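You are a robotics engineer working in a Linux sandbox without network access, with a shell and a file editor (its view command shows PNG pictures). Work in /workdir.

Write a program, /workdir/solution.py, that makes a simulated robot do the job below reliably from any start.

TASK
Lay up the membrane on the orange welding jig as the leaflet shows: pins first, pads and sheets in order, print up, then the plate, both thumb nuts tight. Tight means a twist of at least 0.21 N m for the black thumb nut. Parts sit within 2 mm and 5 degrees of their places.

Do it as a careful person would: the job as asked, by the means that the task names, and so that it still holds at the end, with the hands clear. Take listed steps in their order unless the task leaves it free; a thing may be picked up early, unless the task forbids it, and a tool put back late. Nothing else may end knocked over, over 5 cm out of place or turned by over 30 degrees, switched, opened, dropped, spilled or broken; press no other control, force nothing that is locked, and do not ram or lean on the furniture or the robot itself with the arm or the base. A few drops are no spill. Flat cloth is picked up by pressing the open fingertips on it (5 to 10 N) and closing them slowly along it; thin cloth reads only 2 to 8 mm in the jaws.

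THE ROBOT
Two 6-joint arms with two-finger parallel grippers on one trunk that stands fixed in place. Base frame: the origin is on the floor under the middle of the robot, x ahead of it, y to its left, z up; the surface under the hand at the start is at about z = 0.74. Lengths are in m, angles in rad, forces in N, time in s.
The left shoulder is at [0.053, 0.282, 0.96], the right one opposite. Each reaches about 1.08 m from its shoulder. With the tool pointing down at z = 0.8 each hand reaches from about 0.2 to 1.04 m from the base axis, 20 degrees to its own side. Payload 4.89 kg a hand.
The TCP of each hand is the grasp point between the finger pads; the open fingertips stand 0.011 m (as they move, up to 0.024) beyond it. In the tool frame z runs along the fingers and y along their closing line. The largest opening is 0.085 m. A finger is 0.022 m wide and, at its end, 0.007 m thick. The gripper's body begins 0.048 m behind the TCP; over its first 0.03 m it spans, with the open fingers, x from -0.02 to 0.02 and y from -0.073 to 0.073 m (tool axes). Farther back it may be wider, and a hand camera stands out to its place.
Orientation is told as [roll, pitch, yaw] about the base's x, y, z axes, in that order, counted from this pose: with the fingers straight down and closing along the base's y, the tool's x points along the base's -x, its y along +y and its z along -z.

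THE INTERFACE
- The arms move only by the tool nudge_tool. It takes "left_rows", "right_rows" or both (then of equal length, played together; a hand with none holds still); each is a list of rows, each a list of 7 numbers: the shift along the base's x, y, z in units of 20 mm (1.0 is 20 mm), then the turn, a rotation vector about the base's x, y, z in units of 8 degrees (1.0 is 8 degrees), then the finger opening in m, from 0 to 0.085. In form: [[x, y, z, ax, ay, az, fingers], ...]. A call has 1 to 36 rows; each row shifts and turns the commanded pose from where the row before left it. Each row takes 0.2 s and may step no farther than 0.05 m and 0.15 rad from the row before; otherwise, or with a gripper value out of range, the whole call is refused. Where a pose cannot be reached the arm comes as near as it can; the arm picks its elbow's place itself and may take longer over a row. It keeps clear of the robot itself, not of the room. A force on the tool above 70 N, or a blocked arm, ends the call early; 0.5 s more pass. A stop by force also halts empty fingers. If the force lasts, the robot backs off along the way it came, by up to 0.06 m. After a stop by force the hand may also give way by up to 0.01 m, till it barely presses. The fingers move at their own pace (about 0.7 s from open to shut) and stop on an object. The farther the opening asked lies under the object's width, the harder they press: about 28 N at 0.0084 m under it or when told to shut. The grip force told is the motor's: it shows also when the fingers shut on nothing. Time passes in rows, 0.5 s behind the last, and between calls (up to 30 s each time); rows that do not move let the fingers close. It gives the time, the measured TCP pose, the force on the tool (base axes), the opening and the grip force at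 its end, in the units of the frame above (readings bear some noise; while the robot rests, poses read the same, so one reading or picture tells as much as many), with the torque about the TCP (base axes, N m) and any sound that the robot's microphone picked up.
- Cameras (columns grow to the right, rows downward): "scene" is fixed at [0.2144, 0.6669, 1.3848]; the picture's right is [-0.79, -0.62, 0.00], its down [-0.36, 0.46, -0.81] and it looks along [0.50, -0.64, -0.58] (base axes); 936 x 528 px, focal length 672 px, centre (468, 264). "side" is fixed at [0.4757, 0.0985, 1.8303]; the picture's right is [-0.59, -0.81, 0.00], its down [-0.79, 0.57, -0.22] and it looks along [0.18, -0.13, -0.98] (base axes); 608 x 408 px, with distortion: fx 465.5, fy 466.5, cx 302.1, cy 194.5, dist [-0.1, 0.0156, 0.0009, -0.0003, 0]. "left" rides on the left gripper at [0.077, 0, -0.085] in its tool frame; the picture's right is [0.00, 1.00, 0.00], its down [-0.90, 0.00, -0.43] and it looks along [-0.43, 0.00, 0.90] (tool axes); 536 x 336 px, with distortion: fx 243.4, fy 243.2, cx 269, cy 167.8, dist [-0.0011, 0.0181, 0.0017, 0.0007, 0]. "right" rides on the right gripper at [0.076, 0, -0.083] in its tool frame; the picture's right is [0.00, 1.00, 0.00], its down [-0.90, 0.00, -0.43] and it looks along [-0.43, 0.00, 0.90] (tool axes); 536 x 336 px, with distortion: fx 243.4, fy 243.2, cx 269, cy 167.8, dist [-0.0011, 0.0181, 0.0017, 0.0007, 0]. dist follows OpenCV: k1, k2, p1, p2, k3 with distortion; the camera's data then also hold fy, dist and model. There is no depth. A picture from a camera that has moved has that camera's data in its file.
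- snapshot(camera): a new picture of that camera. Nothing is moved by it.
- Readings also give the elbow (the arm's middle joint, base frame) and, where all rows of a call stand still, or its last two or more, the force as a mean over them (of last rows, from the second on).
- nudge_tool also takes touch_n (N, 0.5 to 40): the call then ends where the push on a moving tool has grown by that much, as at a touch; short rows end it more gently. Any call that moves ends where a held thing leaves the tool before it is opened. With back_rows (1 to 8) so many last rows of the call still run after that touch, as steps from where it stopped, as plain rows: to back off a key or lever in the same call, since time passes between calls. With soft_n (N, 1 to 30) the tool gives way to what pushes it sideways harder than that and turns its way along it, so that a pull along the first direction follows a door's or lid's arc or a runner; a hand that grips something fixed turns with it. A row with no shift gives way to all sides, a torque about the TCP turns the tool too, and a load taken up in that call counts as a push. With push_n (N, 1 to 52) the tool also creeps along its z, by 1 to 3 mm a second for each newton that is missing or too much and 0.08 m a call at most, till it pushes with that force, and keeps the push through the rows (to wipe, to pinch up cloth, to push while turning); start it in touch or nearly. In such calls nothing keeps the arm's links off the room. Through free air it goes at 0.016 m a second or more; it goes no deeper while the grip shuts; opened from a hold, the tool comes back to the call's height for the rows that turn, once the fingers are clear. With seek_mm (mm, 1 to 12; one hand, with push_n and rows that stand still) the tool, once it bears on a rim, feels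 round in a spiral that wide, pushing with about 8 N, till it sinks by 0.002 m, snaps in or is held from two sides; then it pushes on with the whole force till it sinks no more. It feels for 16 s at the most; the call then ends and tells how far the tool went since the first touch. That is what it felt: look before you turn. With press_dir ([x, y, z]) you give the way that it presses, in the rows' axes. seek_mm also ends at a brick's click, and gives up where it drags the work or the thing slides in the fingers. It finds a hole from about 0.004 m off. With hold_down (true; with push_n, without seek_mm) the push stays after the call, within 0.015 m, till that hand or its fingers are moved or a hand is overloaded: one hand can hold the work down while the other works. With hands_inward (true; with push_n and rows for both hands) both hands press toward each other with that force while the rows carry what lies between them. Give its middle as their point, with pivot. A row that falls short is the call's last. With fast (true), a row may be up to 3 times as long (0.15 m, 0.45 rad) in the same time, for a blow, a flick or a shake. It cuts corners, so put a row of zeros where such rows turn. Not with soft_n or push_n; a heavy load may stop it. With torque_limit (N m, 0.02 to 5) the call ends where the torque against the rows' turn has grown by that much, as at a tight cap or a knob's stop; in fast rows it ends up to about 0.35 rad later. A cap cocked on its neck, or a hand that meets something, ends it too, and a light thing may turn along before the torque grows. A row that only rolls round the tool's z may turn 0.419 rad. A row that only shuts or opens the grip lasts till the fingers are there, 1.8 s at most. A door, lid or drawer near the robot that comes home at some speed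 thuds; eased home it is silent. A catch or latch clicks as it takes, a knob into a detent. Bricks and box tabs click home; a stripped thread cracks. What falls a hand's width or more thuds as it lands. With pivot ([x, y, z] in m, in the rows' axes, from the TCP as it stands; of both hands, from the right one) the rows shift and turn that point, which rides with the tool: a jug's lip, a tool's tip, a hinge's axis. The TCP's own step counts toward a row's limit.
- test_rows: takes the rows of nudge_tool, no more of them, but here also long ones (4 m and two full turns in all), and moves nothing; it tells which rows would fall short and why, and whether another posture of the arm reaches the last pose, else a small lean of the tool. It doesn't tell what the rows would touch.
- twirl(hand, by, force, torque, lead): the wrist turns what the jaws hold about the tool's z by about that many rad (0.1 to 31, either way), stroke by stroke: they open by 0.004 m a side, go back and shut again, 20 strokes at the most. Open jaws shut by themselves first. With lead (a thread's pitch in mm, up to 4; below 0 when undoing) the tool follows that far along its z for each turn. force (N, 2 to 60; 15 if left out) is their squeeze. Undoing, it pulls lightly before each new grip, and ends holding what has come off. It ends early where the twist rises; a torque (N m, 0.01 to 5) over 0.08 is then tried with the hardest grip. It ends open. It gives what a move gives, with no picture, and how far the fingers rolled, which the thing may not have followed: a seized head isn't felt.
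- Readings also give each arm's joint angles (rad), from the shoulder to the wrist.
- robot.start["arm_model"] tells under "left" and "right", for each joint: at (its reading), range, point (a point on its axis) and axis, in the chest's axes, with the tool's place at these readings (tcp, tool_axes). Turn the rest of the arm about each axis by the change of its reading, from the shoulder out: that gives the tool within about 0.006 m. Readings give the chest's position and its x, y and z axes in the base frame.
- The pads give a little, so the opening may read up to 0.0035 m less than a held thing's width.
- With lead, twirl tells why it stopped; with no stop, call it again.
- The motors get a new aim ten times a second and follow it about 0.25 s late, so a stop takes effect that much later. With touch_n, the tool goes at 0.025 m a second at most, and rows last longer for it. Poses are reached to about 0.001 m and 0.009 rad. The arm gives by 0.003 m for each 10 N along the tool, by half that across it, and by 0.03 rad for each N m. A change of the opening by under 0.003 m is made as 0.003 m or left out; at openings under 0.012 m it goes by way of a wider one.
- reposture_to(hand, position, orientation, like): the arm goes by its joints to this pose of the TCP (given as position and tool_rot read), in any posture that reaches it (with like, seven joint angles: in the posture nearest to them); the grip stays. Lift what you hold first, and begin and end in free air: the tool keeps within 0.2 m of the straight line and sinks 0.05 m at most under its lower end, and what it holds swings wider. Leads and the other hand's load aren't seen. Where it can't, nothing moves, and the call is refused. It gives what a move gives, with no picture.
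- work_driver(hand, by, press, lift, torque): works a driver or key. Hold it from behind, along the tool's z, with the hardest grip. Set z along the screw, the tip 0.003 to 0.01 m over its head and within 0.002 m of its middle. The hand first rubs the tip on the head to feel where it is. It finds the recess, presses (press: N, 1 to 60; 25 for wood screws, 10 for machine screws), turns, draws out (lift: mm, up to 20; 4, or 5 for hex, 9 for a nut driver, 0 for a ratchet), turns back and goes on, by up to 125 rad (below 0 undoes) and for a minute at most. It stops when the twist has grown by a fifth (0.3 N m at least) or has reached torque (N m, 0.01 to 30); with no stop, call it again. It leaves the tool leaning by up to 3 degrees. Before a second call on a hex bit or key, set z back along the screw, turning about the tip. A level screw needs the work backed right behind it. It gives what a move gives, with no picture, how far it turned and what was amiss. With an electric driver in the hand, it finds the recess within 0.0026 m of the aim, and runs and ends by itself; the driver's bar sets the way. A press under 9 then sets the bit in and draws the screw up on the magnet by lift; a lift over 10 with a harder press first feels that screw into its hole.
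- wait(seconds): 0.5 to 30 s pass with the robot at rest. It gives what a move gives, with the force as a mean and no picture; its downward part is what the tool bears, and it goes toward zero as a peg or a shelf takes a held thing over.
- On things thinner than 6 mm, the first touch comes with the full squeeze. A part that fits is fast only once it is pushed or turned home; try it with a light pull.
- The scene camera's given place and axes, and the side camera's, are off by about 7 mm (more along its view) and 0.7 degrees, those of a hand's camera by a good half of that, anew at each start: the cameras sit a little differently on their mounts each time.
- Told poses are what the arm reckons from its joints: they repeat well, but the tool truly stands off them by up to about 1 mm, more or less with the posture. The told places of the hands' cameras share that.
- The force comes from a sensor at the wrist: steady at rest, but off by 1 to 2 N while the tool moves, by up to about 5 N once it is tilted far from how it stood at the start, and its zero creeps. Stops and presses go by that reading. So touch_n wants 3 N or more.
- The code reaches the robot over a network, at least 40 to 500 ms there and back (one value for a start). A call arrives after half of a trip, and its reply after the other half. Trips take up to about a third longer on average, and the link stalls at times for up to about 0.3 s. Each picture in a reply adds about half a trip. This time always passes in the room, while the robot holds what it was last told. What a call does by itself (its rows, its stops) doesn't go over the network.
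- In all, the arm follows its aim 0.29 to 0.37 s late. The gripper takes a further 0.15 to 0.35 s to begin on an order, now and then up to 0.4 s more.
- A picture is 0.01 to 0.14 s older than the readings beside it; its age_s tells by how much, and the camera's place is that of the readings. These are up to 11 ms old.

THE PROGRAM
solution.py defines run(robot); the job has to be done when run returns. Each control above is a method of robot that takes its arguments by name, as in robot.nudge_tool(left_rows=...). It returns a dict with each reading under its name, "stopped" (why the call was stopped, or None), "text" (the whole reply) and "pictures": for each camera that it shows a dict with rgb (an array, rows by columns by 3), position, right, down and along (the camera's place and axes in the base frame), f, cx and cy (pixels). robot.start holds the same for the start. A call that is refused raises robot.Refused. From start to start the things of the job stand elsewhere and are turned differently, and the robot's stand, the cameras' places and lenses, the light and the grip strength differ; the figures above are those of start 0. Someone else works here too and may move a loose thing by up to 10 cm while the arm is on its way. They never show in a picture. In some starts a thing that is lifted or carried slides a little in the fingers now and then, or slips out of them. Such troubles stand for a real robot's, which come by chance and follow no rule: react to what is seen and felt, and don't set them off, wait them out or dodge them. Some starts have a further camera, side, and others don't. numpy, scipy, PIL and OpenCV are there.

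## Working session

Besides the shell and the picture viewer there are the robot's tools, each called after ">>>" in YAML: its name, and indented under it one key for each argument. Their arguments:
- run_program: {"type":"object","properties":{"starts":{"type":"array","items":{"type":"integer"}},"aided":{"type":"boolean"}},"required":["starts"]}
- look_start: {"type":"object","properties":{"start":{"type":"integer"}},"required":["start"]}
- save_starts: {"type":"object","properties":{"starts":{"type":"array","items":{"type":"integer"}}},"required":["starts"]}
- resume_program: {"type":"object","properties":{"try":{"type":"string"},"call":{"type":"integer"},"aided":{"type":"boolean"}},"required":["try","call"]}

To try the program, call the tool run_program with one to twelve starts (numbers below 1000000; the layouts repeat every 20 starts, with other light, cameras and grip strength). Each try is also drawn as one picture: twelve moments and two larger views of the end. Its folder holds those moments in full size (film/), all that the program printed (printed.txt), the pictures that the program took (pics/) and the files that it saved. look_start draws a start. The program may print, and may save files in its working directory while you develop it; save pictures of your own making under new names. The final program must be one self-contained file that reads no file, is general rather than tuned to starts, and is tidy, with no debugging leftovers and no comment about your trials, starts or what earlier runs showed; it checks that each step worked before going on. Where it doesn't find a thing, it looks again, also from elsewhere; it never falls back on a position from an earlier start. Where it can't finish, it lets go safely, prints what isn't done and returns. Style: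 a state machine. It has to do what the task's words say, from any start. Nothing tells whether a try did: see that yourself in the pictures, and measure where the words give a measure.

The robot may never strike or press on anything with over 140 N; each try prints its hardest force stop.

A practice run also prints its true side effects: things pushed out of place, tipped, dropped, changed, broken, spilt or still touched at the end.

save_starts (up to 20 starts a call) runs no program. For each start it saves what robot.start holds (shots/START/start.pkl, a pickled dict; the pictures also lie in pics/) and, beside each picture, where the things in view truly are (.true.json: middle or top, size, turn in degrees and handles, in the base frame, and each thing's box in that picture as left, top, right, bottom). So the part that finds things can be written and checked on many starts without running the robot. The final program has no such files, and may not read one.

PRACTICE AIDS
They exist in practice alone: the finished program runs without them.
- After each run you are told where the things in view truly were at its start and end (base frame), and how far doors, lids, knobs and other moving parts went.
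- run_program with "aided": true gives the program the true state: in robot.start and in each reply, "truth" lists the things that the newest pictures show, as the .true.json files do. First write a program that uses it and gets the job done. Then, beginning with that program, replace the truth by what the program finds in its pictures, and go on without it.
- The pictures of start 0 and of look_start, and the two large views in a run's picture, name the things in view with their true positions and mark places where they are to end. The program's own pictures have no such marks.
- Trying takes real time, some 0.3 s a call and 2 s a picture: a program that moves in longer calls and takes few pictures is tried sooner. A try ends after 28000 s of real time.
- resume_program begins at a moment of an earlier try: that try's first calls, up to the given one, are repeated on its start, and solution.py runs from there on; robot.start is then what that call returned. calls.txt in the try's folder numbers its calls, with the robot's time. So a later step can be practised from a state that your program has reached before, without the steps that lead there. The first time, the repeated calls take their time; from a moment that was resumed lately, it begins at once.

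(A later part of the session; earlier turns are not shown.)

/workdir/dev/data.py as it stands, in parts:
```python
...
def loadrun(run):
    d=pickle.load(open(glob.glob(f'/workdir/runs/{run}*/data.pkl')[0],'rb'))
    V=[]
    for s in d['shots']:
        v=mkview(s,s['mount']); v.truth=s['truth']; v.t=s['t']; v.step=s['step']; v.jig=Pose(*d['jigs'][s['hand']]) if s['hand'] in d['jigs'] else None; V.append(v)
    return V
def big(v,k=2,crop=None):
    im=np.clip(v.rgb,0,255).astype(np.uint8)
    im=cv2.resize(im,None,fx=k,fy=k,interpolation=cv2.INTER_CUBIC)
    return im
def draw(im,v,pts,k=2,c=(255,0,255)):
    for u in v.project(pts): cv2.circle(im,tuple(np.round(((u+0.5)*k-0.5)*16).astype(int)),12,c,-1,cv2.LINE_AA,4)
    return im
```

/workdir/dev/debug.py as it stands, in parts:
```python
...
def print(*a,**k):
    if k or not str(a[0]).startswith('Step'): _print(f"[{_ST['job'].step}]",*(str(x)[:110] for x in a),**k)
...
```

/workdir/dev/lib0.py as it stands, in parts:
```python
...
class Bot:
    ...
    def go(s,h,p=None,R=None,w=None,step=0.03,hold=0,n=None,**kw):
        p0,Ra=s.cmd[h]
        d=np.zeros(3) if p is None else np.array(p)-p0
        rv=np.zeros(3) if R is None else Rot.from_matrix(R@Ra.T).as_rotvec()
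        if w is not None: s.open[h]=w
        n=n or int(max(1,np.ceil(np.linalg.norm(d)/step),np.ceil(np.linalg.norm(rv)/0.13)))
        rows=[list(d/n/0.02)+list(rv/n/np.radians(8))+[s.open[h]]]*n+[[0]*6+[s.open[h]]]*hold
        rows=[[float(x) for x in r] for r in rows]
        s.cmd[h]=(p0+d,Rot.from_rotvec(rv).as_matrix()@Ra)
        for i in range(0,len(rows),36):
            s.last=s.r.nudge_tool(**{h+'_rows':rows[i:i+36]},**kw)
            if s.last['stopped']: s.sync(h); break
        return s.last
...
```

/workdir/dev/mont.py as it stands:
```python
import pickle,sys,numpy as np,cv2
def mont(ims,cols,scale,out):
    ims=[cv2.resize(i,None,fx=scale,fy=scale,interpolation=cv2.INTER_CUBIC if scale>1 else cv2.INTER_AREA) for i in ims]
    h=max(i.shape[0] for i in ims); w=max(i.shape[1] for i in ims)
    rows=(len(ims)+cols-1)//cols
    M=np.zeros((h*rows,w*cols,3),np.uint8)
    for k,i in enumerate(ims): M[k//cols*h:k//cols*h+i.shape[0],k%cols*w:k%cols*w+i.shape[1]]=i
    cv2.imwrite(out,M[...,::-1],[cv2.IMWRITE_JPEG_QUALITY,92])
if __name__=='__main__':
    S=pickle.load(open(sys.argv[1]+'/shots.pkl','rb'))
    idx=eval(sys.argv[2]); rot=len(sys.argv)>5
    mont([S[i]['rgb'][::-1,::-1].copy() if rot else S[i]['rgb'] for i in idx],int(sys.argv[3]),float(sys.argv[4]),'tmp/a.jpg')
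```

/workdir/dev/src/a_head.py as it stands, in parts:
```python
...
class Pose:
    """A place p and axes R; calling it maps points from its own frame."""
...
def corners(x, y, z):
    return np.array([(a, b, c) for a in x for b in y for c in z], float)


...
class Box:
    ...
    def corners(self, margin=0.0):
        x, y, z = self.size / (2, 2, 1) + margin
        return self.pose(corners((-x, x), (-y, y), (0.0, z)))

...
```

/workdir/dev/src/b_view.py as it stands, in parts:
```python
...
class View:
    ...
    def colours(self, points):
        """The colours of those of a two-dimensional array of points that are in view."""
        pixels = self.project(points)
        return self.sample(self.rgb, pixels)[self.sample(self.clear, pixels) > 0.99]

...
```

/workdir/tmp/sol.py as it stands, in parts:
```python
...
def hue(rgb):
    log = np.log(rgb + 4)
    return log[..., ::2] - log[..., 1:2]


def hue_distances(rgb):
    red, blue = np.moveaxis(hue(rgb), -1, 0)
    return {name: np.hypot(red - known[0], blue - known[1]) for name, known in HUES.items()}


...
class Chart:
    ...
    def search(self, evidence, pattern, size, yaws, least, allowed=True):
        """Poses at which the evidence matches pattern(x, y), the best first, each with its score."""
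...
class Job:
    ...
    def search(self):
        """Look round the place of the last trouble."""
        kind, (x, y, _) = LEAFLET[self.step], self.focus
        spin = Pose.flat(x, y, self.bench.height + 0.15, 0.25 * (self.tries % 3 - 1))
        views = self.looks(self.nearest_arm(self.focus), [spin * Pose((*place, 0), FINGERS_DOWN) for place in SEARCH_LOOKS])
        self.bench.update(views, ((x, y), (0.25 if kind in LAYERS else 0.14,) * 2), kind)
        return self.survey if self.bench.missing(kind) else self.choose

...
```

```bash
cd /workdir && W=230 tmp/lg 018_start53 "TROUBLE check_layer" 32 30; echo ------; W=260 tmp/lg 018_start103 "TROUBLE inspect" 14 25
```

```text
   463 l n=8 {} p=[0.68,0.3944,0.8564] rot=[-0.004,-0.002,-1.564] F=[-0.5,0.5,0.4] T=[-0.1,-0.09,0.01] w=0.0848 0.1 
   look #68
   465 l n=3 {} p=[0.6095,0.4336,0.8561] rot=[0.0,0.004,-1.555] F=[-0.3,-0.5,0.8] T=[0.06,-0.06,0.01] w=0.0848 0.0 
   look #69
   467 l n=2 {} p=[0.6499,0.4441,0.8558] rot=[-0.002,0.004,-1.557] F=[-0.3,0.8,1.0] T=[-0.15,-0.03,0.01] w=0.0848 0.0 
   look #70
   confirm True 3 blue [0.6503 0.4123 0.7686] tilt 0 yaw 1 -> blue [0.6506 0.4119 0.7683] tilt 0 yaw 1 score 0.77 truth [0.65,0.412,0.768] yaw -89.0 tilt 0 err [ 0.6 -0.1  0.3]
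   plan blue [0.6506 0.4119 0.7683] tilt 0 yaw 1 left c1.8 o0.064 g[-0. 32. 13.] ang[-89.   0.   0.] -> seat [0.67  0.117 0.773] ang[-90.   0.   0.] truth [0.65,0.412,0.768] yaw -89.0 tilt 0 err [ 0.6 -0.1  0.3] cpu 0.6
== 467 step 7 pick
   470 l n=2 {} p=[0.6501,0.4441,0.8344] rot=[-0.002,0.004,-1.557] F=[0.0,1.2,1.1] T=[-0.17,-0.04,0.02] w=0.064 0.0 
   471 l n=2 {} p=[0.6503,0.4437,0.7957] rot=[0.004,-0.003,-1.557] F=[-0.7,0.6,0.3] T=[-0.08,-0.09,0.02] w=0.064 0.0 
   473 l n=6 {'touch_n': 5.0} p=[0.6503,0.4436,0.781] rot=[0.004,-0.003,-1.557] F=[-0.3,0.5,1.2] T=[-0.1,-0.05,0.02] w=0.064 0.1 
   475 l n=3 {} p=[0.6503,0.4435,0.7811] rot=[0.004,-0.003,-1.557] F=[-0.7,0.5,1.9] T=[-0.12,-0.1,0.02] w=0.05 17.8 
== 475 step 7 carry_layer
   477 l n=8 {} p=[0.6711,0.3991,0.8009] rot=[0.002,0.0,-1.574] F=[-0.5,1.2,0.0] T=[-0.2,-0.09,0.0] w=0.05 17.4 
   look #71
   inhand share 0.82 n 98 d [ 0.8  0.3 -0.2] rot [ 0.29 -0.04 -0.4 ] truth [0.671,0.368,0.788] yaw -90.0 tilt 0 err [ 0.8 -0.6  0.1]
   483 l n=12 {} p=[0.6701,0.1494,0.8234] rot=[-0.003,-0.007,-1.565] F=[-0.1,0.6,0.1] T=[-0.09,-0.03,0.02] w=0.05 17.5 
== 483 step 7 lay_layer
   look #72
   inhand share 0.92 n 110 d [-0.1  0.  -0.3] rot [ 0.03 -0.02  0.04] truth [0.67,0.118,0.811] yaw -90.0 tilt 0 err [ 0.9 -0.4 -0.4]
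   486 l n=2 {} p=[0.6698,0.1493,0.8167] rot=[-0.003,-0.007,-1.565] F=[0.0,0.2,1.3] T=[-0.03,-0.02,0.01] w=0.05 17.2 
   look #73
   inhand share 0.91 n 109 d [0.3 0.2 0.4] rot [-0.06 -0.01 -0.02] truth [0.67,0.118,0.804] yaw -90.0 tilt 0 err [ 0.9 -0.3  0.3]
   491 l n=8 {'touch_n': 6.0} p=[0.6701,0.1495,0.7964] rot=[-0.003,-0.007,-1.565] F=[-0.3,0.6,0.7] T=[-0.08,-0.07,0.02] w=0.05 17.9 
   look #74
   inhand share 0.87 n 104 d [-0.3 -0.4 -0.1] rot [0.19 0.03 0.01] truth [0.67,0.118,0.784] yaw -90.0 tilt 0 err [ 0.9 -0.5 -0.1]
   496 l n=3 {} p=[0.6701,0.1495,0.7966] rot=[-0.003,-0.007,-1.565] F=[-0.4,0.5,0.8] T=[-0.07,-0.07,0.03] w=0.058 0.1 
   497 l n=4 {} p=[0.6701,0.1496,0.8353] rot=[-0.003,-0.007,-1.565] F=[0.2,0.3,0.2] T=[-0.09,0.02,-0.01] w=0.058 0.2 
== 497 step 7 check_layer
   499 l n=2 {} p=[0.6702,0.152,0.8636] rot=[0.002,0.003,-1.574] F=[0.5,0.7,0.6] T=[-0.14,0.05,-0.01] w=0.0848 0.1 
   look #75
!! TROUBLE check_layer the blue is not seen on the stack
== 499 step 7 recover
== 499 step 7 search
   503 l n=14 {} p=[0.7267,0.1831,0.8894] rot=[0.002,0.005,0.248] F=[0.2,0.9,0.7] T=[-0.15,0.01,-0.01] w=0.0848 0.1 
   look #76
   505 l n=4 {} p=[0.6391,0.1612,0.8895] rot=[0.0,0.0,0.246] F=[0.7,0.9,0.1] T=[-0.13,0.08,0.0] w=0.0848 0.0 
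   look #77
   507 l n=4 {} p=[0.5516,0.1387,0.8896] rot=[0.0,0.0,0.246] F=[0.1,0.6,0.6] T=[-0.09,-0.01,0.0] w=0.0848 0.1 
   look #78
   510 l n=4 {} p=[0.5761,0.0425,0.8896] rot=[0.0,0.002,0.246] F=[-0.9,0.8,0.6] T=[-0.14,-0.14,-0.01] w=0.0848 0.1 
   look #79
   513 l n=3 {} p=[0.6631,0.0636,0.8896] rot=[0.0,0.0,0.253] F=[-0.2,0.5,0.8] T=[-0.09,-0.05,0.02] w=0.0848 0.0 
   look #80
   515 l n=4 {} p=[0.7508,0.086,0.8892] rot=[0.0,0.002,0.253] F=[-0.3,0.9,0.3] T=[-0.15,-0.06,-0.01] w=0.0848 0.1 
   look #81
   parts ['blue [0.671  0.1165 0.7746] tilt 0 yaw 0'] missing [] cpu 0.5
== 515 step 7 choose
!! TROUBLE choose no blue can be gripped
   parts ['blue [0.671  0.1165 0.7746] tilt 0 yaw 0 truth [0.67,0.117,0.774] yaw -90.0 tilt 0 err [ 1.  -0.5  0.6]']
== 515 step 7 recover
== 515 step 7 search
   520 l n=3 {} p=[0.7409,0.1668,0.8897] rot=[-0.004,-0.002,-0.002] F=[0.6,0.1,1.3] T=[-0.05,0.08,-0.01] w=0.0848 0.1 
   look #82
   522 l n=3 {} p=[0.6507,0.1659,0.8895] rot=[-0.004,-0.003,0.0] F=[0.9,-0.2,0.2] T=[0.03,0.08,0.0] w=0.0848 0.1 
   look #83
   524 l n=3 {} p=[0.5605,0.1665,0.8891] rot=[-0.004,-0.003,0.0] F=[0.2,0.1,1.3] T=[-0.02,0.0,0.0] w=0.0848 0.1 
   look #84
   526 l n=4 {} p=[0.5615,0.0662,0.8896] rot=[0.0,0.0,0.0] F=[0.7,1.4,0.8] T=[-0.23,0.09,0.0] w=0.0848 0.0 
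   look #85
   528 l n=3 {} p=[0.6516,0.0666,0.8892] rot=[0.0,0.0,0.0] F=[0.1,0.7,0.7] T=[-0.11,-0.01,-0.01] w=0.0848 0.0 
   look #86
------
   404 l n=2 {} p=[0.7734,-0.0325,0.8347] rot=[0.002,0.0,-1.567] F=[-0.3,0.2,0.1] T=[-0.02,-0.04,-0.02] w=0.0 23.6 
   feel check_layer yellow -0.4
== 404 step 5 next_step
== 404 step 6 choose
   plan white [ 0.7497 -0.3264  0.7683] tilt 0 yaw -1 right c1.7 o0.064 g[ -0. -32.  13.] ang[89.  0.  0.] -> seat [ 0.77  -0.033  0.773] ang[90.  0.  0.] truth [0.763,-0.328,0.768] yaw -77.0 tilt 0 err [-13.3   1.6   0.3] cpu 0.6
== 404 step 6 inspect
   408 l n=14 {} p=[0.4601,0.4234,0.979] rot=[-0.001,-0.004,-0.001] F=[0.0,-0.1,0.7] T=[0.02,-0.01,-0.02] w=0.0 23.8 
   411 r n=12 {} p=[0.7201,-0.3084,0.8553] rot=[0.006,-0.002,1.557] F=[-0.5,0.4,0.3] T=[-0.08,-0.07,0.0] w=0.0851 0.0 
   look #62
   412 r n=3 {} p=[0.7898,-0.3492,0.8557] rot=[0.0,-0.002,1.555] F=[-0.2,0.3,0.3] T=[-0.06,-0.01,-0.02] w=0.0851 0.0 
   look #63
   413 r n=2 {} p=[0.7489,-0.3591,0.8558] rot=[-0.002,-0.002,1.555] F=[0.0,0.7,-0.2] T=[-0.09,0.03,0.0] w=0.0851 0.0 
   look #64
   confirm False 3 white [ 0.7497 -0.3264  0.7683] tilt 0 yaw -1 -> white [ 0.7503 -0.3232  0.7685] tilt 1 yaw -1 score 0.14 truth [0.763,-0.328,0.768] yaw -77.0 tilt 0 err [-12.7   4.8   0.5]
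!! TROUBLE inspect the white is not where it seemed to be
== 413 step 6 recover
== 413 step 6 search
   416 r n=11 {} p=[0.8057,-0.2606,0.8898] rot=[-0.002,0.003,0.253] F=[0.2,0.4,-0.3] T=[-0.07,0.04,0.0] w=0.0851 0.0 
   look #65
   418 r n=4 {} p=[0.7179,-0.2829,0.8898] rot=[-0.002,0.002,0.253] F=[0.5,0.2,0.4] T=[-0.04,0.08,0.0] w=0.0851 0.0 
   look #66
   419 r n=3 {} p=[0.6314,-0.3052,0.8894] rot=[-0.002,0.002,0.253] F=[0.4,0.5,0.3] T=[-0.06,0.06,-0.01] w=0.0851 0.0 
   look #67
   421 r n=4 {} p=[0.6556,-0.4024,0.8897] rot=[0.0,0.003,0.253] F=[0.3,0.5,0.5] T=[-0.07,0.07,0.0] w=0.0851 0.0 
   look #68
   422 r n=3 {} p=[0.7425,-0.3799,0.8897] rot=[0.002,-0.004,0.244] F=[-0.1,0.2,-0.2] T=[-0.02,-0.01,-0.01] w=0.0851 0.0 
   look #69
   424 r n=4 {} p=[0.8299,-0.3569,0.8899] rot=[0.002,0.002,0.251] F=[0.0,-0.2,0.0] T=[0.02,0.02,0.01] w=0.0851 0.1 
   look #70
   parts [] missing [] cpu 2.5
== 424 step 6 choose
   plan white [ 0.763  -0.3283  0.7688] tilt 1 yaw 12 right c2.0 o0.064 g[-0. 43. 13.] ang[-78.   0.   1.] -> seat [ 0.77  -0.033  0.773] ang[-90.   0.   0.] truth [0.763,-0.328,0.768] yaw -77.0 tilt 0 err [-0.  -0.3  0.8] cpu 0.6
== 424 step 6 inspect
   430 r n=13 {} p=[0.7952,-0.3286,0.8566] rot=[-0.007,0.0,-1.353] F=[0.4,0.3,0.3] T=[-0.05,0.07,0.01] w=0.0851 0.1 
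   look #71
   432 r n=3 {} p=[0.7177,-0.3047,0.8569] rot=[-0.005,0.0,-1.351] F=[0.7,-0.2,0.4] T=[0.02,0.1,0.0] w=0.0851 0.1 
   look #72
   433 r n=2 {} p=[0.7546,-0.2859,0.8558] rot=[-0.007,0.0,-1.351] F=[0.3,0.3,0.0] T=[-0.06,0.06,0.01] w=0.0851 0.0 
   look #73
   confirm True 3 white [ 0.763  -0.3283  0.7688] tilt 1 yaw 12 -> white [ 0.763  -0.3285  0.769 ] tilt 1 yaw 12 score 0.96 truth [0.763,-0.328,0.768] yaw -77.0 tilt 0 err [-0.  -0.5  1. ]
```

```bash
cd /workdir && W=230 tmp/lg 018_start116 "step 7 pick" 3 42; cat dev/data.py
```

```text
   look #73
   confirm True 3 blue [0.6507 0.4133 0.7693] tilt 0 yaw 1 -> blue [0.651  0.4133 0.769 ] tilt 0 yaw 1 score 0.81 truth [0.65,0.412,0.768] yaw -89.0 tilt 0 err [1.  1.3 1. ]
   plan blue [0.651  0.4133 0.769 ] tilt 0 yaw 1 left c1.7 o0.064 g[-0. 32. 13.] ang[-89.   0.   0.] -> seat [0.671 0.118 0.774] ang[-90.   0.   0.] truth [0.65,0.412,0.768] yaw -89.0 tilt 0 err [1.  1.3 1. ] cpu 0.7
== 556 step 7 pick
   559 l n=2 {} p=[0.6506,0.4456,0.8356] rot=[0.004,0.005,-1.555] F=[0.3,0.5,0.0] T=[-0.09,0.06,0.0] w=0.0644 0.0 
   560 l n=2 {} p=[0.6507,0.4455,0.7967] rot=[-0.004,0.002,-1.555] F=[-0.3,0.7,0.1] T=[-0.09,-0.03,-0.01] w=0.0644 0.0 
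   562 l n=6 {'touch_n': 5.0} p=[0.6507,0.4456,0.7816] rot=[-0.004,0.002,-1.555] F=[-0.5,0.2,0.6] T=[-0.03,-0.06,-0.02] w=0.0644 0.0 
   565 l n=3 {} p=[0.6507,0.4455,0.7816] rot=[-0.004,0.002,-1.555] F=[-0.3,0.3,0.3] T=[-0.04,-0.02,-0.01] w=0.05 17.0 
== 565 step 7 carry_layer
   567 l n=6 {} p=[0.6713,0.4001,0.8014] rot=[0.0,-0.005,-1.571] F=[-0.3,0.0,0.0] T=[-0.01,-0.04,-0.02] w=0.05 17.5 
   look #74
   inhand share 0.85 n 106 d [ 0.3 -0.1 -0.1] rot [-0.03 -0.02 -0.35] truth [0.671,0.367,0.788] yaw -90.0 tilt 0 err [0.6 1.  0.9]
   574 l n=12 {} p=[0.6707,0.1571,0.8251] rot=[0.0,0.018,-1.564] F=[-0.9,19.7,0.8] T=[0.22,-0.03,-0.07] w=0.05 18.2 
== 574 step 7 lay_layer
   look #75
   inhand share 0.88 n 113 d [ 0.3 13.1 -3.7] rot [ 4.63 -0.03  0.15] truth [0.671,0.138,0.808] yaw -90.0 tilt 6 err [0.6 0.4 0.4]
   579 l n=2 {} p=[0.6698,0.1352,0.8191] rot=[0.0,-0.087,-1.566] F=[0.0,11.4,0.5] T=[0.06,0.04,-0.02] w=0.05 16.2 
   580 l n=2 {} p=[0.6698,0.1352,0.819] rot=[0.0,-0.087,-1.57] F=[0.5,1.4,-0.6] T=[0.02,0.03,0.05] w=0.05 16.2 
   582 l n=2 {} p=[0.6701,0.1387,0.8189] rot=[-0.005,-0.08,-1.564] F=[-0.7,-0.5,-0.5] T=[0.06,-0.08,0.0] w=0.05 16.6 
   look #76
   inhand share 0.65 n 91 d [ 0.2  4.4 -0.6] rot [ 3.98 -0.01  0.25] truth [0.67,0.142,0.804] yaw -90.0 tilt 4 err [  1.2 -19.1  -0.5]
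   586 l n=2 {} p=[0.6701,0.1353,0.8185] rot=[0.002,-0.15,-1.574] F=[-0.7,0.6,0.4] T=[-0.09,-0.09,0.01] w=0.05 15.8 
   look #77
   inhand share 0.68 n 94 d [-0.4  0.2 -0.1] rot [ 0.11 -0.   -0.  ] truth [0.67,0.137,0.803] yaw -90.0 tilt 0 err [  0.8 -18.4   1.1]
   591 l n=8 {'touch_n': 6.0} p=[0.6703,0.1348,0.8146] rot=[0.002,-0.154,-1.574] F=[-0.4,0.1,1.0] T=[-0.11,-0.03,-0.02] w=0.05 16.3 stopped in row 4 (left hand): the force on the tool changed by as much as was asked; the commanded
   look #78
   inhand share 0.69 n 92 d [ 0.1  3.5 -0.5] rot [ 0.24 -0.03 -0.  ] truth [0.67,0.137,0.799] yaw -90.0 tilt 0 err [  1.1 -15.5   0.8]
   596 l n=3 {} p=[0.6691,0.1358,0.8285] rot=[0.002,-0.15,-1.574] F=[-0.4,-0.1,-0.3] T=[-0.02,-0.04,-0.02] w=0.05 16.6 
   look #79
   inhand share 0.70 n 92 d [ 0.1 -0.6  0.5] rot [-0.43 -0.03  0.01] truth [0.669,0.137,0.813] yaw -90.0 tilt 0 err [  1.  -15.    1.1]
   599 l n=2 {} p=[0.6698,0.1327,0.8187] rot=[-0.01,-0.147,-1.572] F=[-0.1,0.1,-0.1] T=[-0.03,-0.01,-0.01] w=0.05 15.9 
   601 l n=2 {} p=[0.6697,0.1328,0.8186] rot=[-0.01,-0.147,-1.572] F=[-0.3,0.1,-0.1] T=[-0.03,-0.03,-0.01] w=0.05 15.9 
   602 l n=2 {} p=[0.6699,0.1322,0.8185] rot=[-0.004,-0.148,-1.567] F=[-0.6,0.4,-0.3] T=[-0.08,-0.06,0.01] w=0.05 15.9 
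   look #80
   inhand share 0.66 n 87 d [0.  0.1 0.7] rot [-0.15 -0.05 -0.  ] truth [0.67,0.134,0.803] yaw -90.0 tilt 0 err [  0.8 -15.4   1.8]
   607 l n=8 {'touch_n': 6.0} p=[0.6696,0.1318,0.8147] rot=[-0.004,-0.152,-1.567] F=[-0.2,-0.1,0.9] T=[-0.1,-0.01,-0.02] w=0.05 16.0 stopped in row 4 (left hand): the force on the tool changed by as much as was asked; the commande
   look #81
   inhand share 0.69 n 91 d [ 0.2  0.4 -1. ] rot [ 0.4  -0.03  0.  ] truth [0.67,0.134,0.799] yaw -90.0 tilt 0 err [  0.6 -15.5   1. ]
   611 l n=3 {} p=[0.67,0.1318,0.8289] rot=[-0.004,-0.148,-1.567] F=[-0.3,0.4,-1.0] T=[-0.1,-0.02,-0.03] w=0.05 15.9 
   look #82
   inhand share 0.68 n 91 d [-0.4 -0.1 -0.2] rot [-0.24  0.03  0.02] truth [0.67,0.134,0.813] yaw -90.0 tilt 0 err [  0.6 -15.6   0.9]
   616 l n=2 {} p=[0.6708,0.1321,0.8192] rot=[0.0,-0.145,-1.575] F=[-0.5,-0.8,0.2] T=[0.09,-0.06,0.0] w=0.05 16.0 
   look #83
   inhand share 0.71 n 92 d [-0.  -3.7  0.9] rot [-0.21  0.01  0.04] truth [0.67,0.134,0.804] yaw -90.0 tilt 0 err [  1.4 -18.9   1.1]
   620 l n=2 {} p=[0.6702,0.1353,0.818] rot=[0.0,-0.145,-1.575] F=[-0.4,-0.1,-0.1] T=[-0.02,-0.05,-0.01] w=0.05 15.3 
   look #84
import sys,glob,pickle,importlib,numpy as np,cv2,subprocess
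sys.path.insert(0,'/workdir/dev'); sys.path.insert(0,'/workdir/tmp')
subprocess.run('cat /workdir/dev/src/[a-h]_*.py > /workdir/tmp/sol.py',shell=True)
from sol import *
import sol
from mont import mont
np.set_printoptions(precision=4,suppress=True,linewidth=160)
def mkview(s,mount=None):
    p=dict(s['pic']); p['rgb']=cv2.imdecode(p['rgb'],1)
    v=View(p,Pose(*s['tool']),s['w'],np.zeros(6) if mount is None else mount); v.tag=s['tag']; v.hand=s['hand']; return v
def load(start):
    d=pickle.load(open(glob.glob(f'/workdir/runs/0*_start{start}/data.pkl')[0],'rb'))
    V=[mkview(s) for s in d['shots']]
    T={}
    for s in d['shots']:
        for t in s['truth']:
            if not any(k[0]==t['name'] and np.hypot(k[1]-t['centre'][0],k[2]-t['centre'][1])<0.004 for k in T): T[(t['name'],*t['centre'])]=t
    return d['J'],V,list(T.values())
STARTS=[20,21,22,23,24,25,26,27,28,29,30,31,32,34,36,50]
def show(v):
    im=np.clip(v.rgb,0,255).astype(np.uint8).copy()
    cs,_=cv2.findContours((v.clear<0.5).astype(np.uint8),cv2.RETR_LIST,cv2.CHAIN_APPROX_SIMPLE)
    cv2.drawContours(im,cs,-1,(255,0,255),1); return im
import os
def jig_outline(eye):
    o=[sharp_edges(rectangle(0,0,0.012,0.11,0.29),eye,0.012),hole(rectangle(-0.040,0,0.012,0.0164,0.121))]
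    o+=[hole(ring(x,y,0.0125,0.0037,10)) for x,y in SCREWS]
    return np.vstack(o)
def loadc(start):
    J,V,T=load(start); fn=f'/workdir/tmp/cal_{start}.pkl'
    if not os.path.exists(fn):
        C={}
        for h in ('left','right'):
            W=[v for v in V if v.hand==h and v.tag=='cal']; P=Pose(J)
            S=[(v,v.rgb[...,1]-v.rgb[...,0],jig_outline(P.inverse()(v.camera.p))) for v in W]
            f=fit_outline(S,P,(.01,.01,0,0,0,.05),(.004,)*3+(.01,)*3,reaches=(12,8,4,2,2))
            C[h]=(f.mounting,f.pose.p,f.pose.R)
        pickle.dump(C,open(fn,'wb'))
    C=pickle.load(open(fn,'rb'))
    for v in V: v.remount(C[v.hand][0]); v.jig=Pose(*C[v.hand][1:])
    return J,V,T
def ortho(v,pose,x,y,res):
    X,Y=np.meshgrid(np.arange(x[1],x[0],-res),np.arange(y[1],y[0],-res),indexing='ij')
    px=v.project(pose(np.stack([X,Y,0*X],-1)))
    return v.sample(v.rgb,px),v.sample(v.clear,px)

def loadrun(run):
    d=pickle.load(open(glob.glob(f'/workdir/runs/{run}*/data.pkl')[0],'rb'))
    V=[]
    for s in d['shots']:
        v=mkview(s,s['mount']); v.truth=s['truth']; v.t=s['t']; v.step=s['step']; v.jig=Pose(*d['jigs'][s['hand']]) if s['hand'] in d['jigs'] else None; V.append(v)
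    return V
def big(v,k=2,crop=None):
    im=np.clip(v.rgb,0,255).astype(np.uint8)
    im=cv2.resize(im,None,fx=k,fy=k,interpolation=cv2.INTER_CUBIC)
    return im
def draw(im,v,pts,k=2,c=(255,0,255)):
    for u in v.project(pts): cv2.circle(im,tuple(np.round(((u+0.5)*k-0.5)*16).astype(int)),12,c,-1,cv2.LINE_AA,4)
    return im
```

```bash
cd /workdir && W=330 tmp/lg 018_start108 "TROUBLE inspect" 42 3 | grep -v "look #"; grep -ah "inhand" runs/016*/log.txt runs/017*/log.txt runs/018_start{103,105,106,53}/log.txt | head -3
```

```text
   157 r n=8 {'touch_n': 5.0} p=[0.7292,-0.0319,0.784] rot=[-0.002,0.0,0.346] F=[0.2,0.1,0.5] T=[-0.01,0.02,0.02] w=0.0241 0.0 
   163 r n=3 {} p=[0.7292,-0.0319,0.7841] rot=[-0.002,-0.002,0.346] F=[0.3,0.2,0.6] T=[-0.03,0.04,0.02] w=0.0099 10.3 
== 163 step 1 insert_pin
   165 r n=7 {} p=[0.7287,-0.0317,0.8505] rot=[-0.002,-0.002,0.346] F=[0.0,0.7,-0.4] T=[-0.1,0.0,0.01] w=0.0099 9.9 
   167 r n=9 {} p=[0.6318,0.05,0.8507] rot=[0.005,0.002,1.396] F=[-0.1,-0.3,0.2] T=[0.05,-0.03,0.01] w=0.0099 10.0 
   169 r n=2 {} p=[0.6314,0.0498,0.8104] rot=[0.005,0.002,1.394] F=[-0.1,0.1,0.6] T=[-0.02,-0.02,0.02] w=0.0099 10.1 
   171 r n=7 {'touch_n': 6.0} p=[0.6315,0.0497,0.7956] rot=[0.005,0.002,1.396] F=[-0.1,-0.2,0.2] T=[0.04,-0.03,0.02] w=0.0099 10.0 stopped in row 7 (right hand): the force on the tool changed by as much as was asked; the commanded pose now lies on the row's line,as far along as the tool got
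   172 r n=3 {} p=[0.6315,0.0497,0.7957] rot=[0.005,0.002,1.396] F=[-0.4,-0.3,0.1] T=[0.05,-0.06,0.02] w=0.0158 0.1 
   174 r n=4 {} p=[0.6317,0.05,0.8347] rot=[0.005,0.002,1.394] F=[0.0,0.1,0.0] T=[-0.01,-0.01,0.01] w=0.0158 0.0 
== 174 step 1 check_pin
   175 r n=3 {} p=[0.6268,0.0495,0.8382] rot=[0.002,-0.002,1.569] F=[0.2,0.2,-0.2] T=[-0.03,0.02,0.0] w=0.0 15.1 
   178 r n=13 {'touch_n': 4.0} p=[0.6272,0.05,0.8091] rot=[0.002,-0.002,1.569] F=[-0.7,-0.5,0.9] T=[0.04,-0.06,0.02] w=0.0 15.4 stopped in row 13 (right hand): the force on the tool changed by as much as was asked; the commanded pose now lies on the row's line,as far along as the tool got
   180 r n=2 {} p=[0.627,0.0497,0.8342] rot=[0.002,-0.002,1.569] F=[0.0,-0.2,-0.1] T=[0.03,0.0,0.0] w=0.0 14.9 
   feel check_pin pin 0.3
== 180 step 1 next_step
== 180 step 2 choose
   plan pin [0.692  0.0523 0.7444] tilt 90 yaw -88 right c20.9 o0.024 g[ 0. 20. 19.] ang[2. 0. 0.] -> rest1.6 [0.49  0.062 0.744] ang[90.  0.  0.] truth [0.693,0.052,0.745] yaw 93.0 tilt 90 err [-1.   0.3 -0.7] cpu 1.6
== 180 step 2 inspect
   186 r n=13 {} p=[0.7371,0.0847,0.8397] rot=[-0.003,0.0,0.028] F=[-0.6,0.1,0.2] T=[-0.01,-0.1,0.0] w=0.0851 0.0 
   187 r n=3 {} p=[0.6988,0.0122,0.8396] rot=[-0.002,-0.002,0.028] F=[0.2,0.0,0.4] T=[0.01,0.03,0.01] w=0.0851 0.0 
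   188 r n=2 {} p=[0.6876,0.0529,0.8401] rot=[-0.003,-0.002,0.03] F=[0.2,0.0,0.2] T=[0.01,0.01,0.02] w=0.0851 0.0 
   confirm True 3 pin [0.692  0.0523 0.7444] tilt 90 yaw -88 -> pin [0.6924 0.053  0.7444] tilt 90 yaw 93 score 0.77 truth [0.693,0.052,0.745] yaw 93.0 tilt 90 err [-0.6  1.  -0.7]
   plan pin [0.6924 0.053  0.7444] tilt 90 yaw 93 right c20.4 o0.024 g[-0. 20. 19.] ang[3. 0. 0.] -> rest1.6 [0.49  0.033 0.744] ang[90.  0.  0.] truth [0.693,0.052,0.745] yaw 93.0 tilt 90 err [-0.6  1.  -0.7] cpu 1.1
== 188 step 2 pick
   191 r n=2 {} p=[0.6969,0.0532,0.8343] rot=[-0.003,0.0,0.056] F=[-0.9,-0.1,0.3] T=[0.02,-0.13,0.01] w=0.0244 0.0 
   193 r n=3 {} p=[0.697,0.0531,0.7791] rot=[-0.003,0.002,0.056] F=[-0.2,1.0,0.6] T=[-0.14,-0.04,0.02] w=0.0244 0.1 
   195 r n=6 {'touch_n': 5.0} p=[0.697,0.0531,0.7644] rot=[-0.004,0.001,0.054] F=[0.4,0.0,0.8] T=[0.0,0.05,0.02] w=0.0244 0.1 
   201 r n=3 {} p=[0.697,0.0531,0.7645] rot=[-0.004,0.001,0.054] F=[0.2,0.0,0.6] T=[0.0,0.02,0.02] w=0.0096 7.8 
== 201 step 2 set_down
   203 r n=7 {} p=[0.6968,0.0531,0.8372] rot=[-0.004,0.001,0.054] F=[0.0,0.4,0.2] T=[-0.05,-0.01,0.01] w=0.0096 8.0 
   206 r n=12 {} p=[0.4906,0.0518,0.8369] rot=[0.004,0.0,1.567] F=[0.3,0.5,0.0] T=[-0.06,0.02,0.01] w=0.0096 7.9 
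   207 r n=3 {} p=[0.49,0.0528,0.7791] rot=[0.004,0.0,1.566] F=[0.0,0.0,0.1] T=[0.0,-0.01,0.02] w=0.0096 8.0 
   209 r n=7 {'touch_n': 3.5} p=[0.4901,0.0526,0.7643] rot=[0.004,0.0,1.566] F=[0.2,0.4,0.7] T=[-0.06,-0.01,0.03] w=0.0096 8.2 stopped in row 7 (right hand): the force on the tool changed by as much as was asked; the commanded pose now lies on the row's line,as far along as the tool got
   211 r n=3 {} p=[0.4901,0.0526,0.7643] rot=[0.004,0.0,1.566] F=[0.1,0.2,0.4] T=[-0.02,0.0,0.02] w=0.0158 0.1 
   213 r n=6 {} p=[0.4898,0.0526,0.8343] rot=[0.004,0.0,1.566] F=[0.0,0.6,0.1] T=[-0.08,-0.01,0.0] w=0.0158 0.0 
== 213 step 2 choose
   plan pin [0.4897 0.0477 0.7444] tilt 90 yaw 180 right c12.5 o0.024 g[-0. 21. 29.] ang[ 90. -46.   0.] -> rest0.0 [0.49  0.048 0.739] ang[ 30.  22. -38.] truth [0.49,0.048,0.745] yaw 180.0 tilt 90 err [-0.3 -0.3 -0.7] cpu 0.9
== 213 step 2 inspect
   217 r n=8 {} p=[0.4635,0.1371,0.835] rot=[0.0,0.686,1.573] F=[1.6,0.1,0.3] T=[-0.02,0.2,-0.11] w=0.0851 0.0 right hand out of reach,approached as far as the arm can: row 7 (row 7: the arm would meet the other arm; short by 0.015 m and 0.122 rad)
!! TROUBLE inspect the right arm was unable to reach its aim
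== 217 step 2 recover
== 217 step 2 search
   222 r n=20 {} p=[0.5703,0.0783,0.89] rot=[0.0,-0.005,-0.253] F=[-0.2,0.5,0.2] T=[-0.07,-0.04,0.02] w=0.0851 0.0 
   inhand share 0.96 n 114 d [ 0.2  0.6 -0.8] rot [-0.13 -0.1  -0.06] truth [0.77, -0.282, 0.789] yaw -90.0 tilt 0 err [ 0.3 -0.5  0.2]
   inhand share 0.78 n 93 d [ 0.   0.  -0.4] rot [-0.28 -0.01  0.07] truth [0.769, -0.033, 0.812] yaw -90.0 tilt 0 err [ 0.6 -0.  -0.2]
   inhand share 0.78 n 92 d [0.1 0.1 0.5] rot [ 0.16 -0.01 -0.03] truth [0.77, -0.033, 0.806] yaw -90.0 tilt 0 err [-0.2 -0.  -0.3]grep: runs/017*/log.txt: No such file or directory
```

```bash
cd /workdir && cat > tmp/v1.py <<'E'
from data import *
V=loadrun('018_start53')
v=V[75]; im=big(v,2)
J=v.jig
top=J*Pose((0,0,0.028+0.003+0.004))
ends=top([corners((-0.018,-0.012,0.012,0.018),(-0.12,-0.1,0.1,0.12),(0,))])
draw(im,v,ends[0])
c=v.colours(ends); print(c); d=hue_distances(c); print(d['blue'],d['grey'],hue(c))
cv2.imwrite('tmp/a.png',im[...,::-1])
E
tmp/py tmp/v1.py
```

```text
[[ 73.498   98.9668 146.9961]
 [ 83.0391 106.8008 150.6445]
 [ 28.9961  67.2188 121.2188]
 [ 23.418   60.3555 113.1465]
 [ 73.7324  98.5449 145.6387]
 [ 85.6992 108.1367 150.8867]
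 [ 28.      65.1406 119.    ]
 [ 25.8828  59.8828 109.7266]
 [ 77.8516 100.9688 143.8789]
 [ 93.3438 113.6104 152.6104]
 [ 29.5625  59.3242 108.0508]
 [ 29.7188  65.4883 115.4883]
 [ 77.7109 101.6719 146.7109]
 [ 93.1074 114.     155.1074]
 [ 30.8125  64.4375 117.0469]
 [ 27.5195  61.9492 113.4688]]
[0.4022 0.4625 0.1202 0.209  0.4108 0.4834 0.1232 0.113  0.4516 0.5309 0.0256 0.0735 0.4386 0.5198 0.0329 0.0924] [0.493  0.428  0.9661 1.0541 0.4849 0.4092 0.9741 0.9661 0.4398 0.3601 0.8672 0.9159 0.4547 0.3737 0.8974 0.9496] [[-0.2842  0.3828]
 [-0.2414  0.3334]
 [-0.7694  0.5643]
 [-0.8532  0.599 ]
 [-0.277   0.3779]
 [-0.2233  0.323 ]
 [-0.7704  0.576 ]
 [-0.7598  0.5767]
 [-0.2488  0.3427]
 [-0.1891  0.2864]
 [-0.6349  0.5707]
 [-0.7231  0.5421]
 [-0.2572  0.355 ]
 [-0.1949  0.2989]
 [-0.6759  0.5703]
 [-0.7383  0.5773]]
```

View /workdir/tmp/a.png

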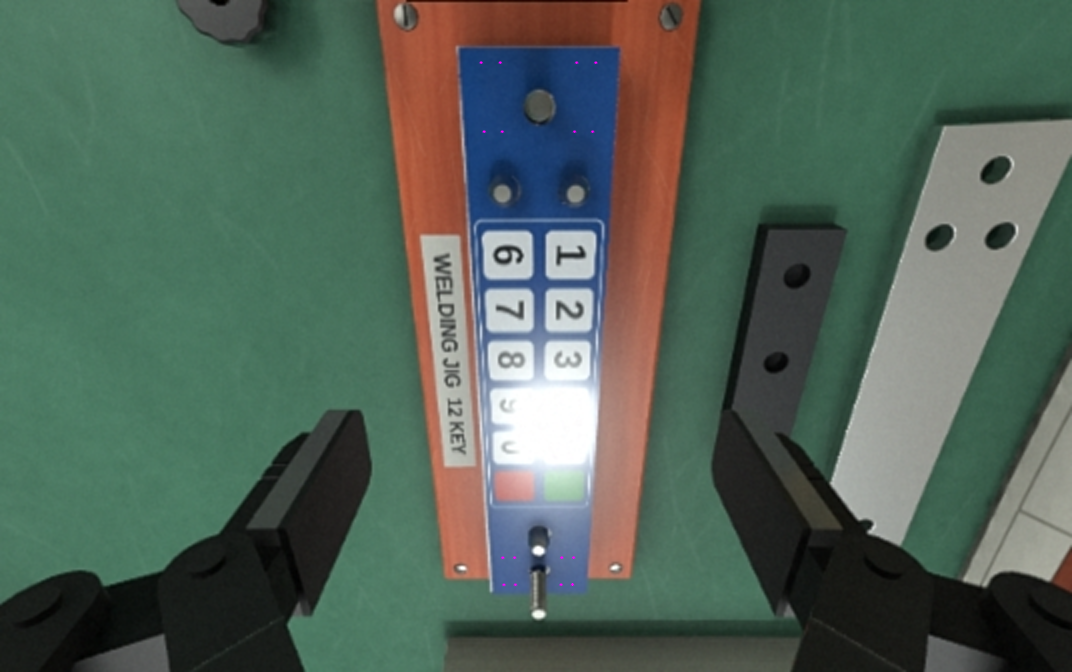

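```bash
cd /workdir && python3 - <<'E'
import re,glob
n=0
for f in sorted(glob.glob('runs/01[5-8]*/log.txt')):
    if '116' in f: continue
    st=''
    for l in open(f,errors='ignore'):
        if l.startswith('=='): st=l.strip()
        m=re.search(r'inhand share (\S+) n (\d+) d \[(.*?)\] rot \[(.*?)\](.*)',l)
        if m:
            n+=1
            d=[float(x) for x in m[3].split()]; r=[float(x) for x in m[4].split()]
            if max(map(abs,d))>2.5 or max(map(abs,r))>1.5: print(f[5:18],st[3:],m[1],d,r,m[5][-45:])
print(n)
E
```

```text
018_start103/ 308 step 4 carry_layer 0.95 [0.0, -1.1, -9.1] [-7.37, -0.08, -0.12] , 0.78] yaw -90.0 tilt 7 err [-0.2 -0.3 -0.1]
018_start103/ 584 step 9 lay_layer 0.93 [0.2, -0.3, -5.1] [0.29, 0.01, -0.07]  0.782] yaw -90.0 tilt 0 err [ 0.5 -1.5 -1. ]
018_start105/ 489 step 6 lay_layer 0.85 [-0.3, -0.2, -3.2] [-3.21, -0.01, 0.13]  0.807] yaw -90.0 tilt 3 err [-0.6 -1.   1.1]
018_start53/l 437 step 6 lay_layer 0.90 [-0.0, 0.7, -4.0] [4.22, -0.04, 0.08]  0.807] yaw -90.0 tilt 4 err [ 0.6 -0.6 -0.2]
136
```

```bash
cd /workdir && ls runs | sed 's/_start.*//' | sort | uniq -c | tr '\n' ' '; echo; for f in runs/01[3-8]*/log.txt; do grep -a -B30 "held thing left" $f | grep -a "^==\|held thing left" | grep -a -B1 "held thing left" | grep -av "TROUBLE" | tr '\n' ' ' | sed "s#^#$(echo $f | cut -d/ -f2) #; s/nudge_tool//g; s/F=[^w]*w/w/g; s/stopped in row/row/g; s/(\(left\|right\) hand): the held thing left[^=]*/ /g; s/-- /\n     /g" | cut -c1-220; echo; done | grep -v '^$'; ls runs/016_start52; cat tmp/p2.py
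```

```text
      1 002       1 003       1 004       1 005       1 006       1 007       1 008       4 009      12 010       3 011       1 012       8 013       8 014       1 015       8 016       1 017       6 018 
013_start53 == 219 step 3 pick    229 l  n=7 {} p=[0.7332, 0.3838, 0.8456] rot=[-0.002, -0.002, 1.585] w=0.048 0.0 row 7  
014_start52    56 r  n=5 {} p=[0.7616, -0.2433, 0.8804] rot=[0.004, 0.002, -1.587] w=0.0467 0.0 heard: thud | row 5  =2 {} p=[0.7471, -0.2107, 0.8063] rot=[0.0, 0.0, -1.546] w=0.0467 0.1 row 2  =2 {} p=[0.7474, -0.2098, 
014_start53    508 r  n=5 {} p=[0.793, -0.0734, 0.8808] rot=[0.002, -0.007, -1.607] w=0.0472 0.0 heard: thud | row 5  =3 {} p=[0.8038, -0.1109, 0.791] rot=[-0.002, 0.0, -1.606] w=0.0423 2.0 row 3  =3 {} p=[0.7302, 0.2174
014_start67    129 l  n=3 {} p=[0.7801, 0.0172, 0.8145] rot=[0.0, -0.003, -0.007] w=0.0029 0.0 row 3  =3 {} p=[0.7319, 0.3361, 0.8109] rot=[0.003, -0.002, -1.557] w=0.0444 0.0 row 3  
014_start72    237 l  n=3 {} p=[0.488, 0.147, 0.8693] rot=[0.004, -0.003, 0.0] w=0.0234 0.4 heard: thud | row 3  
014_start74    378 r  n=3 {} p=[0.9097, -0.3242, 0.8697] rot=[-0.002, 0.005, -0.007] w=0.0246 0.0 heard: thud | row 3  
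015_start72    432 r  n=6 {'push_n': 3} p=[0.4823, -0.0915, 0.7626] rot=[-0.002, 0.0, -1.571] w=0.0458 0.0 row 6  =5 {} p=[0.482, -0.0901, 0.7668] rot=[0.002, 0.0, -1.573] w=0.0465 0.1 row 3  =5 {} p=[0.4841, -0.0908, 0.
018_start105 == 157 step 1 insert_pin    163 l  n=3 {} p=[0.7179, -0.0136, 0.8109] rot=[-0.003, -0.002, -1.224] w=0.0027 0.0 row 3  
from p1 import *
def truths(T,kind): return [t for t in T if kind in t['name'] and (kind=='pin')==('register' in t['name'])]
for s in map(int,sys.argv[1:]):
    D=drops((s,)); b0=first(D[0]['all']); A=arms(b0.jig,s%20); print(s)
    for d in D:
        b=copy(b0); b.parts=[copy(p) for p in b0.parts]; b.doubts=[]; P=Planner(b)
        kind=d['kind']; T=d['search'][-1].truth; own=b.of_kind(kind); L=truths(T,kind)
        if not own or not L: continue
        gone=max(own,key=lambda p:min(np.linalg.norm(p.middle-t['centre']) for t in L)); b.forget(gone)
        if kind!='pin':
            for p,xy in zip(b.of_kind('pin'),BUSHINGS): p.pose=b.jig*Pose((*xy,PIN_SEAT)); p.placed=True
        r=0.25 if kind in LAYERS else 0.14
        b.look_for(FallScan(b,d['search'],(d['at'][:2],(r,r)),kind))
        if b.missing(kind): print('   not found',kind,(d['to']-b.jig.p).round(3),d['tilt']); continue
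        q=b.parts[-1]
        if d['close'] and np.linalg.norm(q.middle-d['to'])<.01: b.refit(d['close'],q)
        out=f"  {(q.middle-b.jig.p).round(3)} yaw {np.degrees(q.pose.yaw):.0f} seat {b.seat_under(q) is not None} "
        for k in range(4):
            t=time.time(); p=P.plan(q,A); out+=('\n        ' if k else '')+desc(p)+f' {time.time()-t:.1f}s'
            if p.cost==np.inf or p.rest is None or p.rest==0: break
            q.pose=p.goal
        print(out)ls: cannot access 'runs/016_start52': No such file or directory
```

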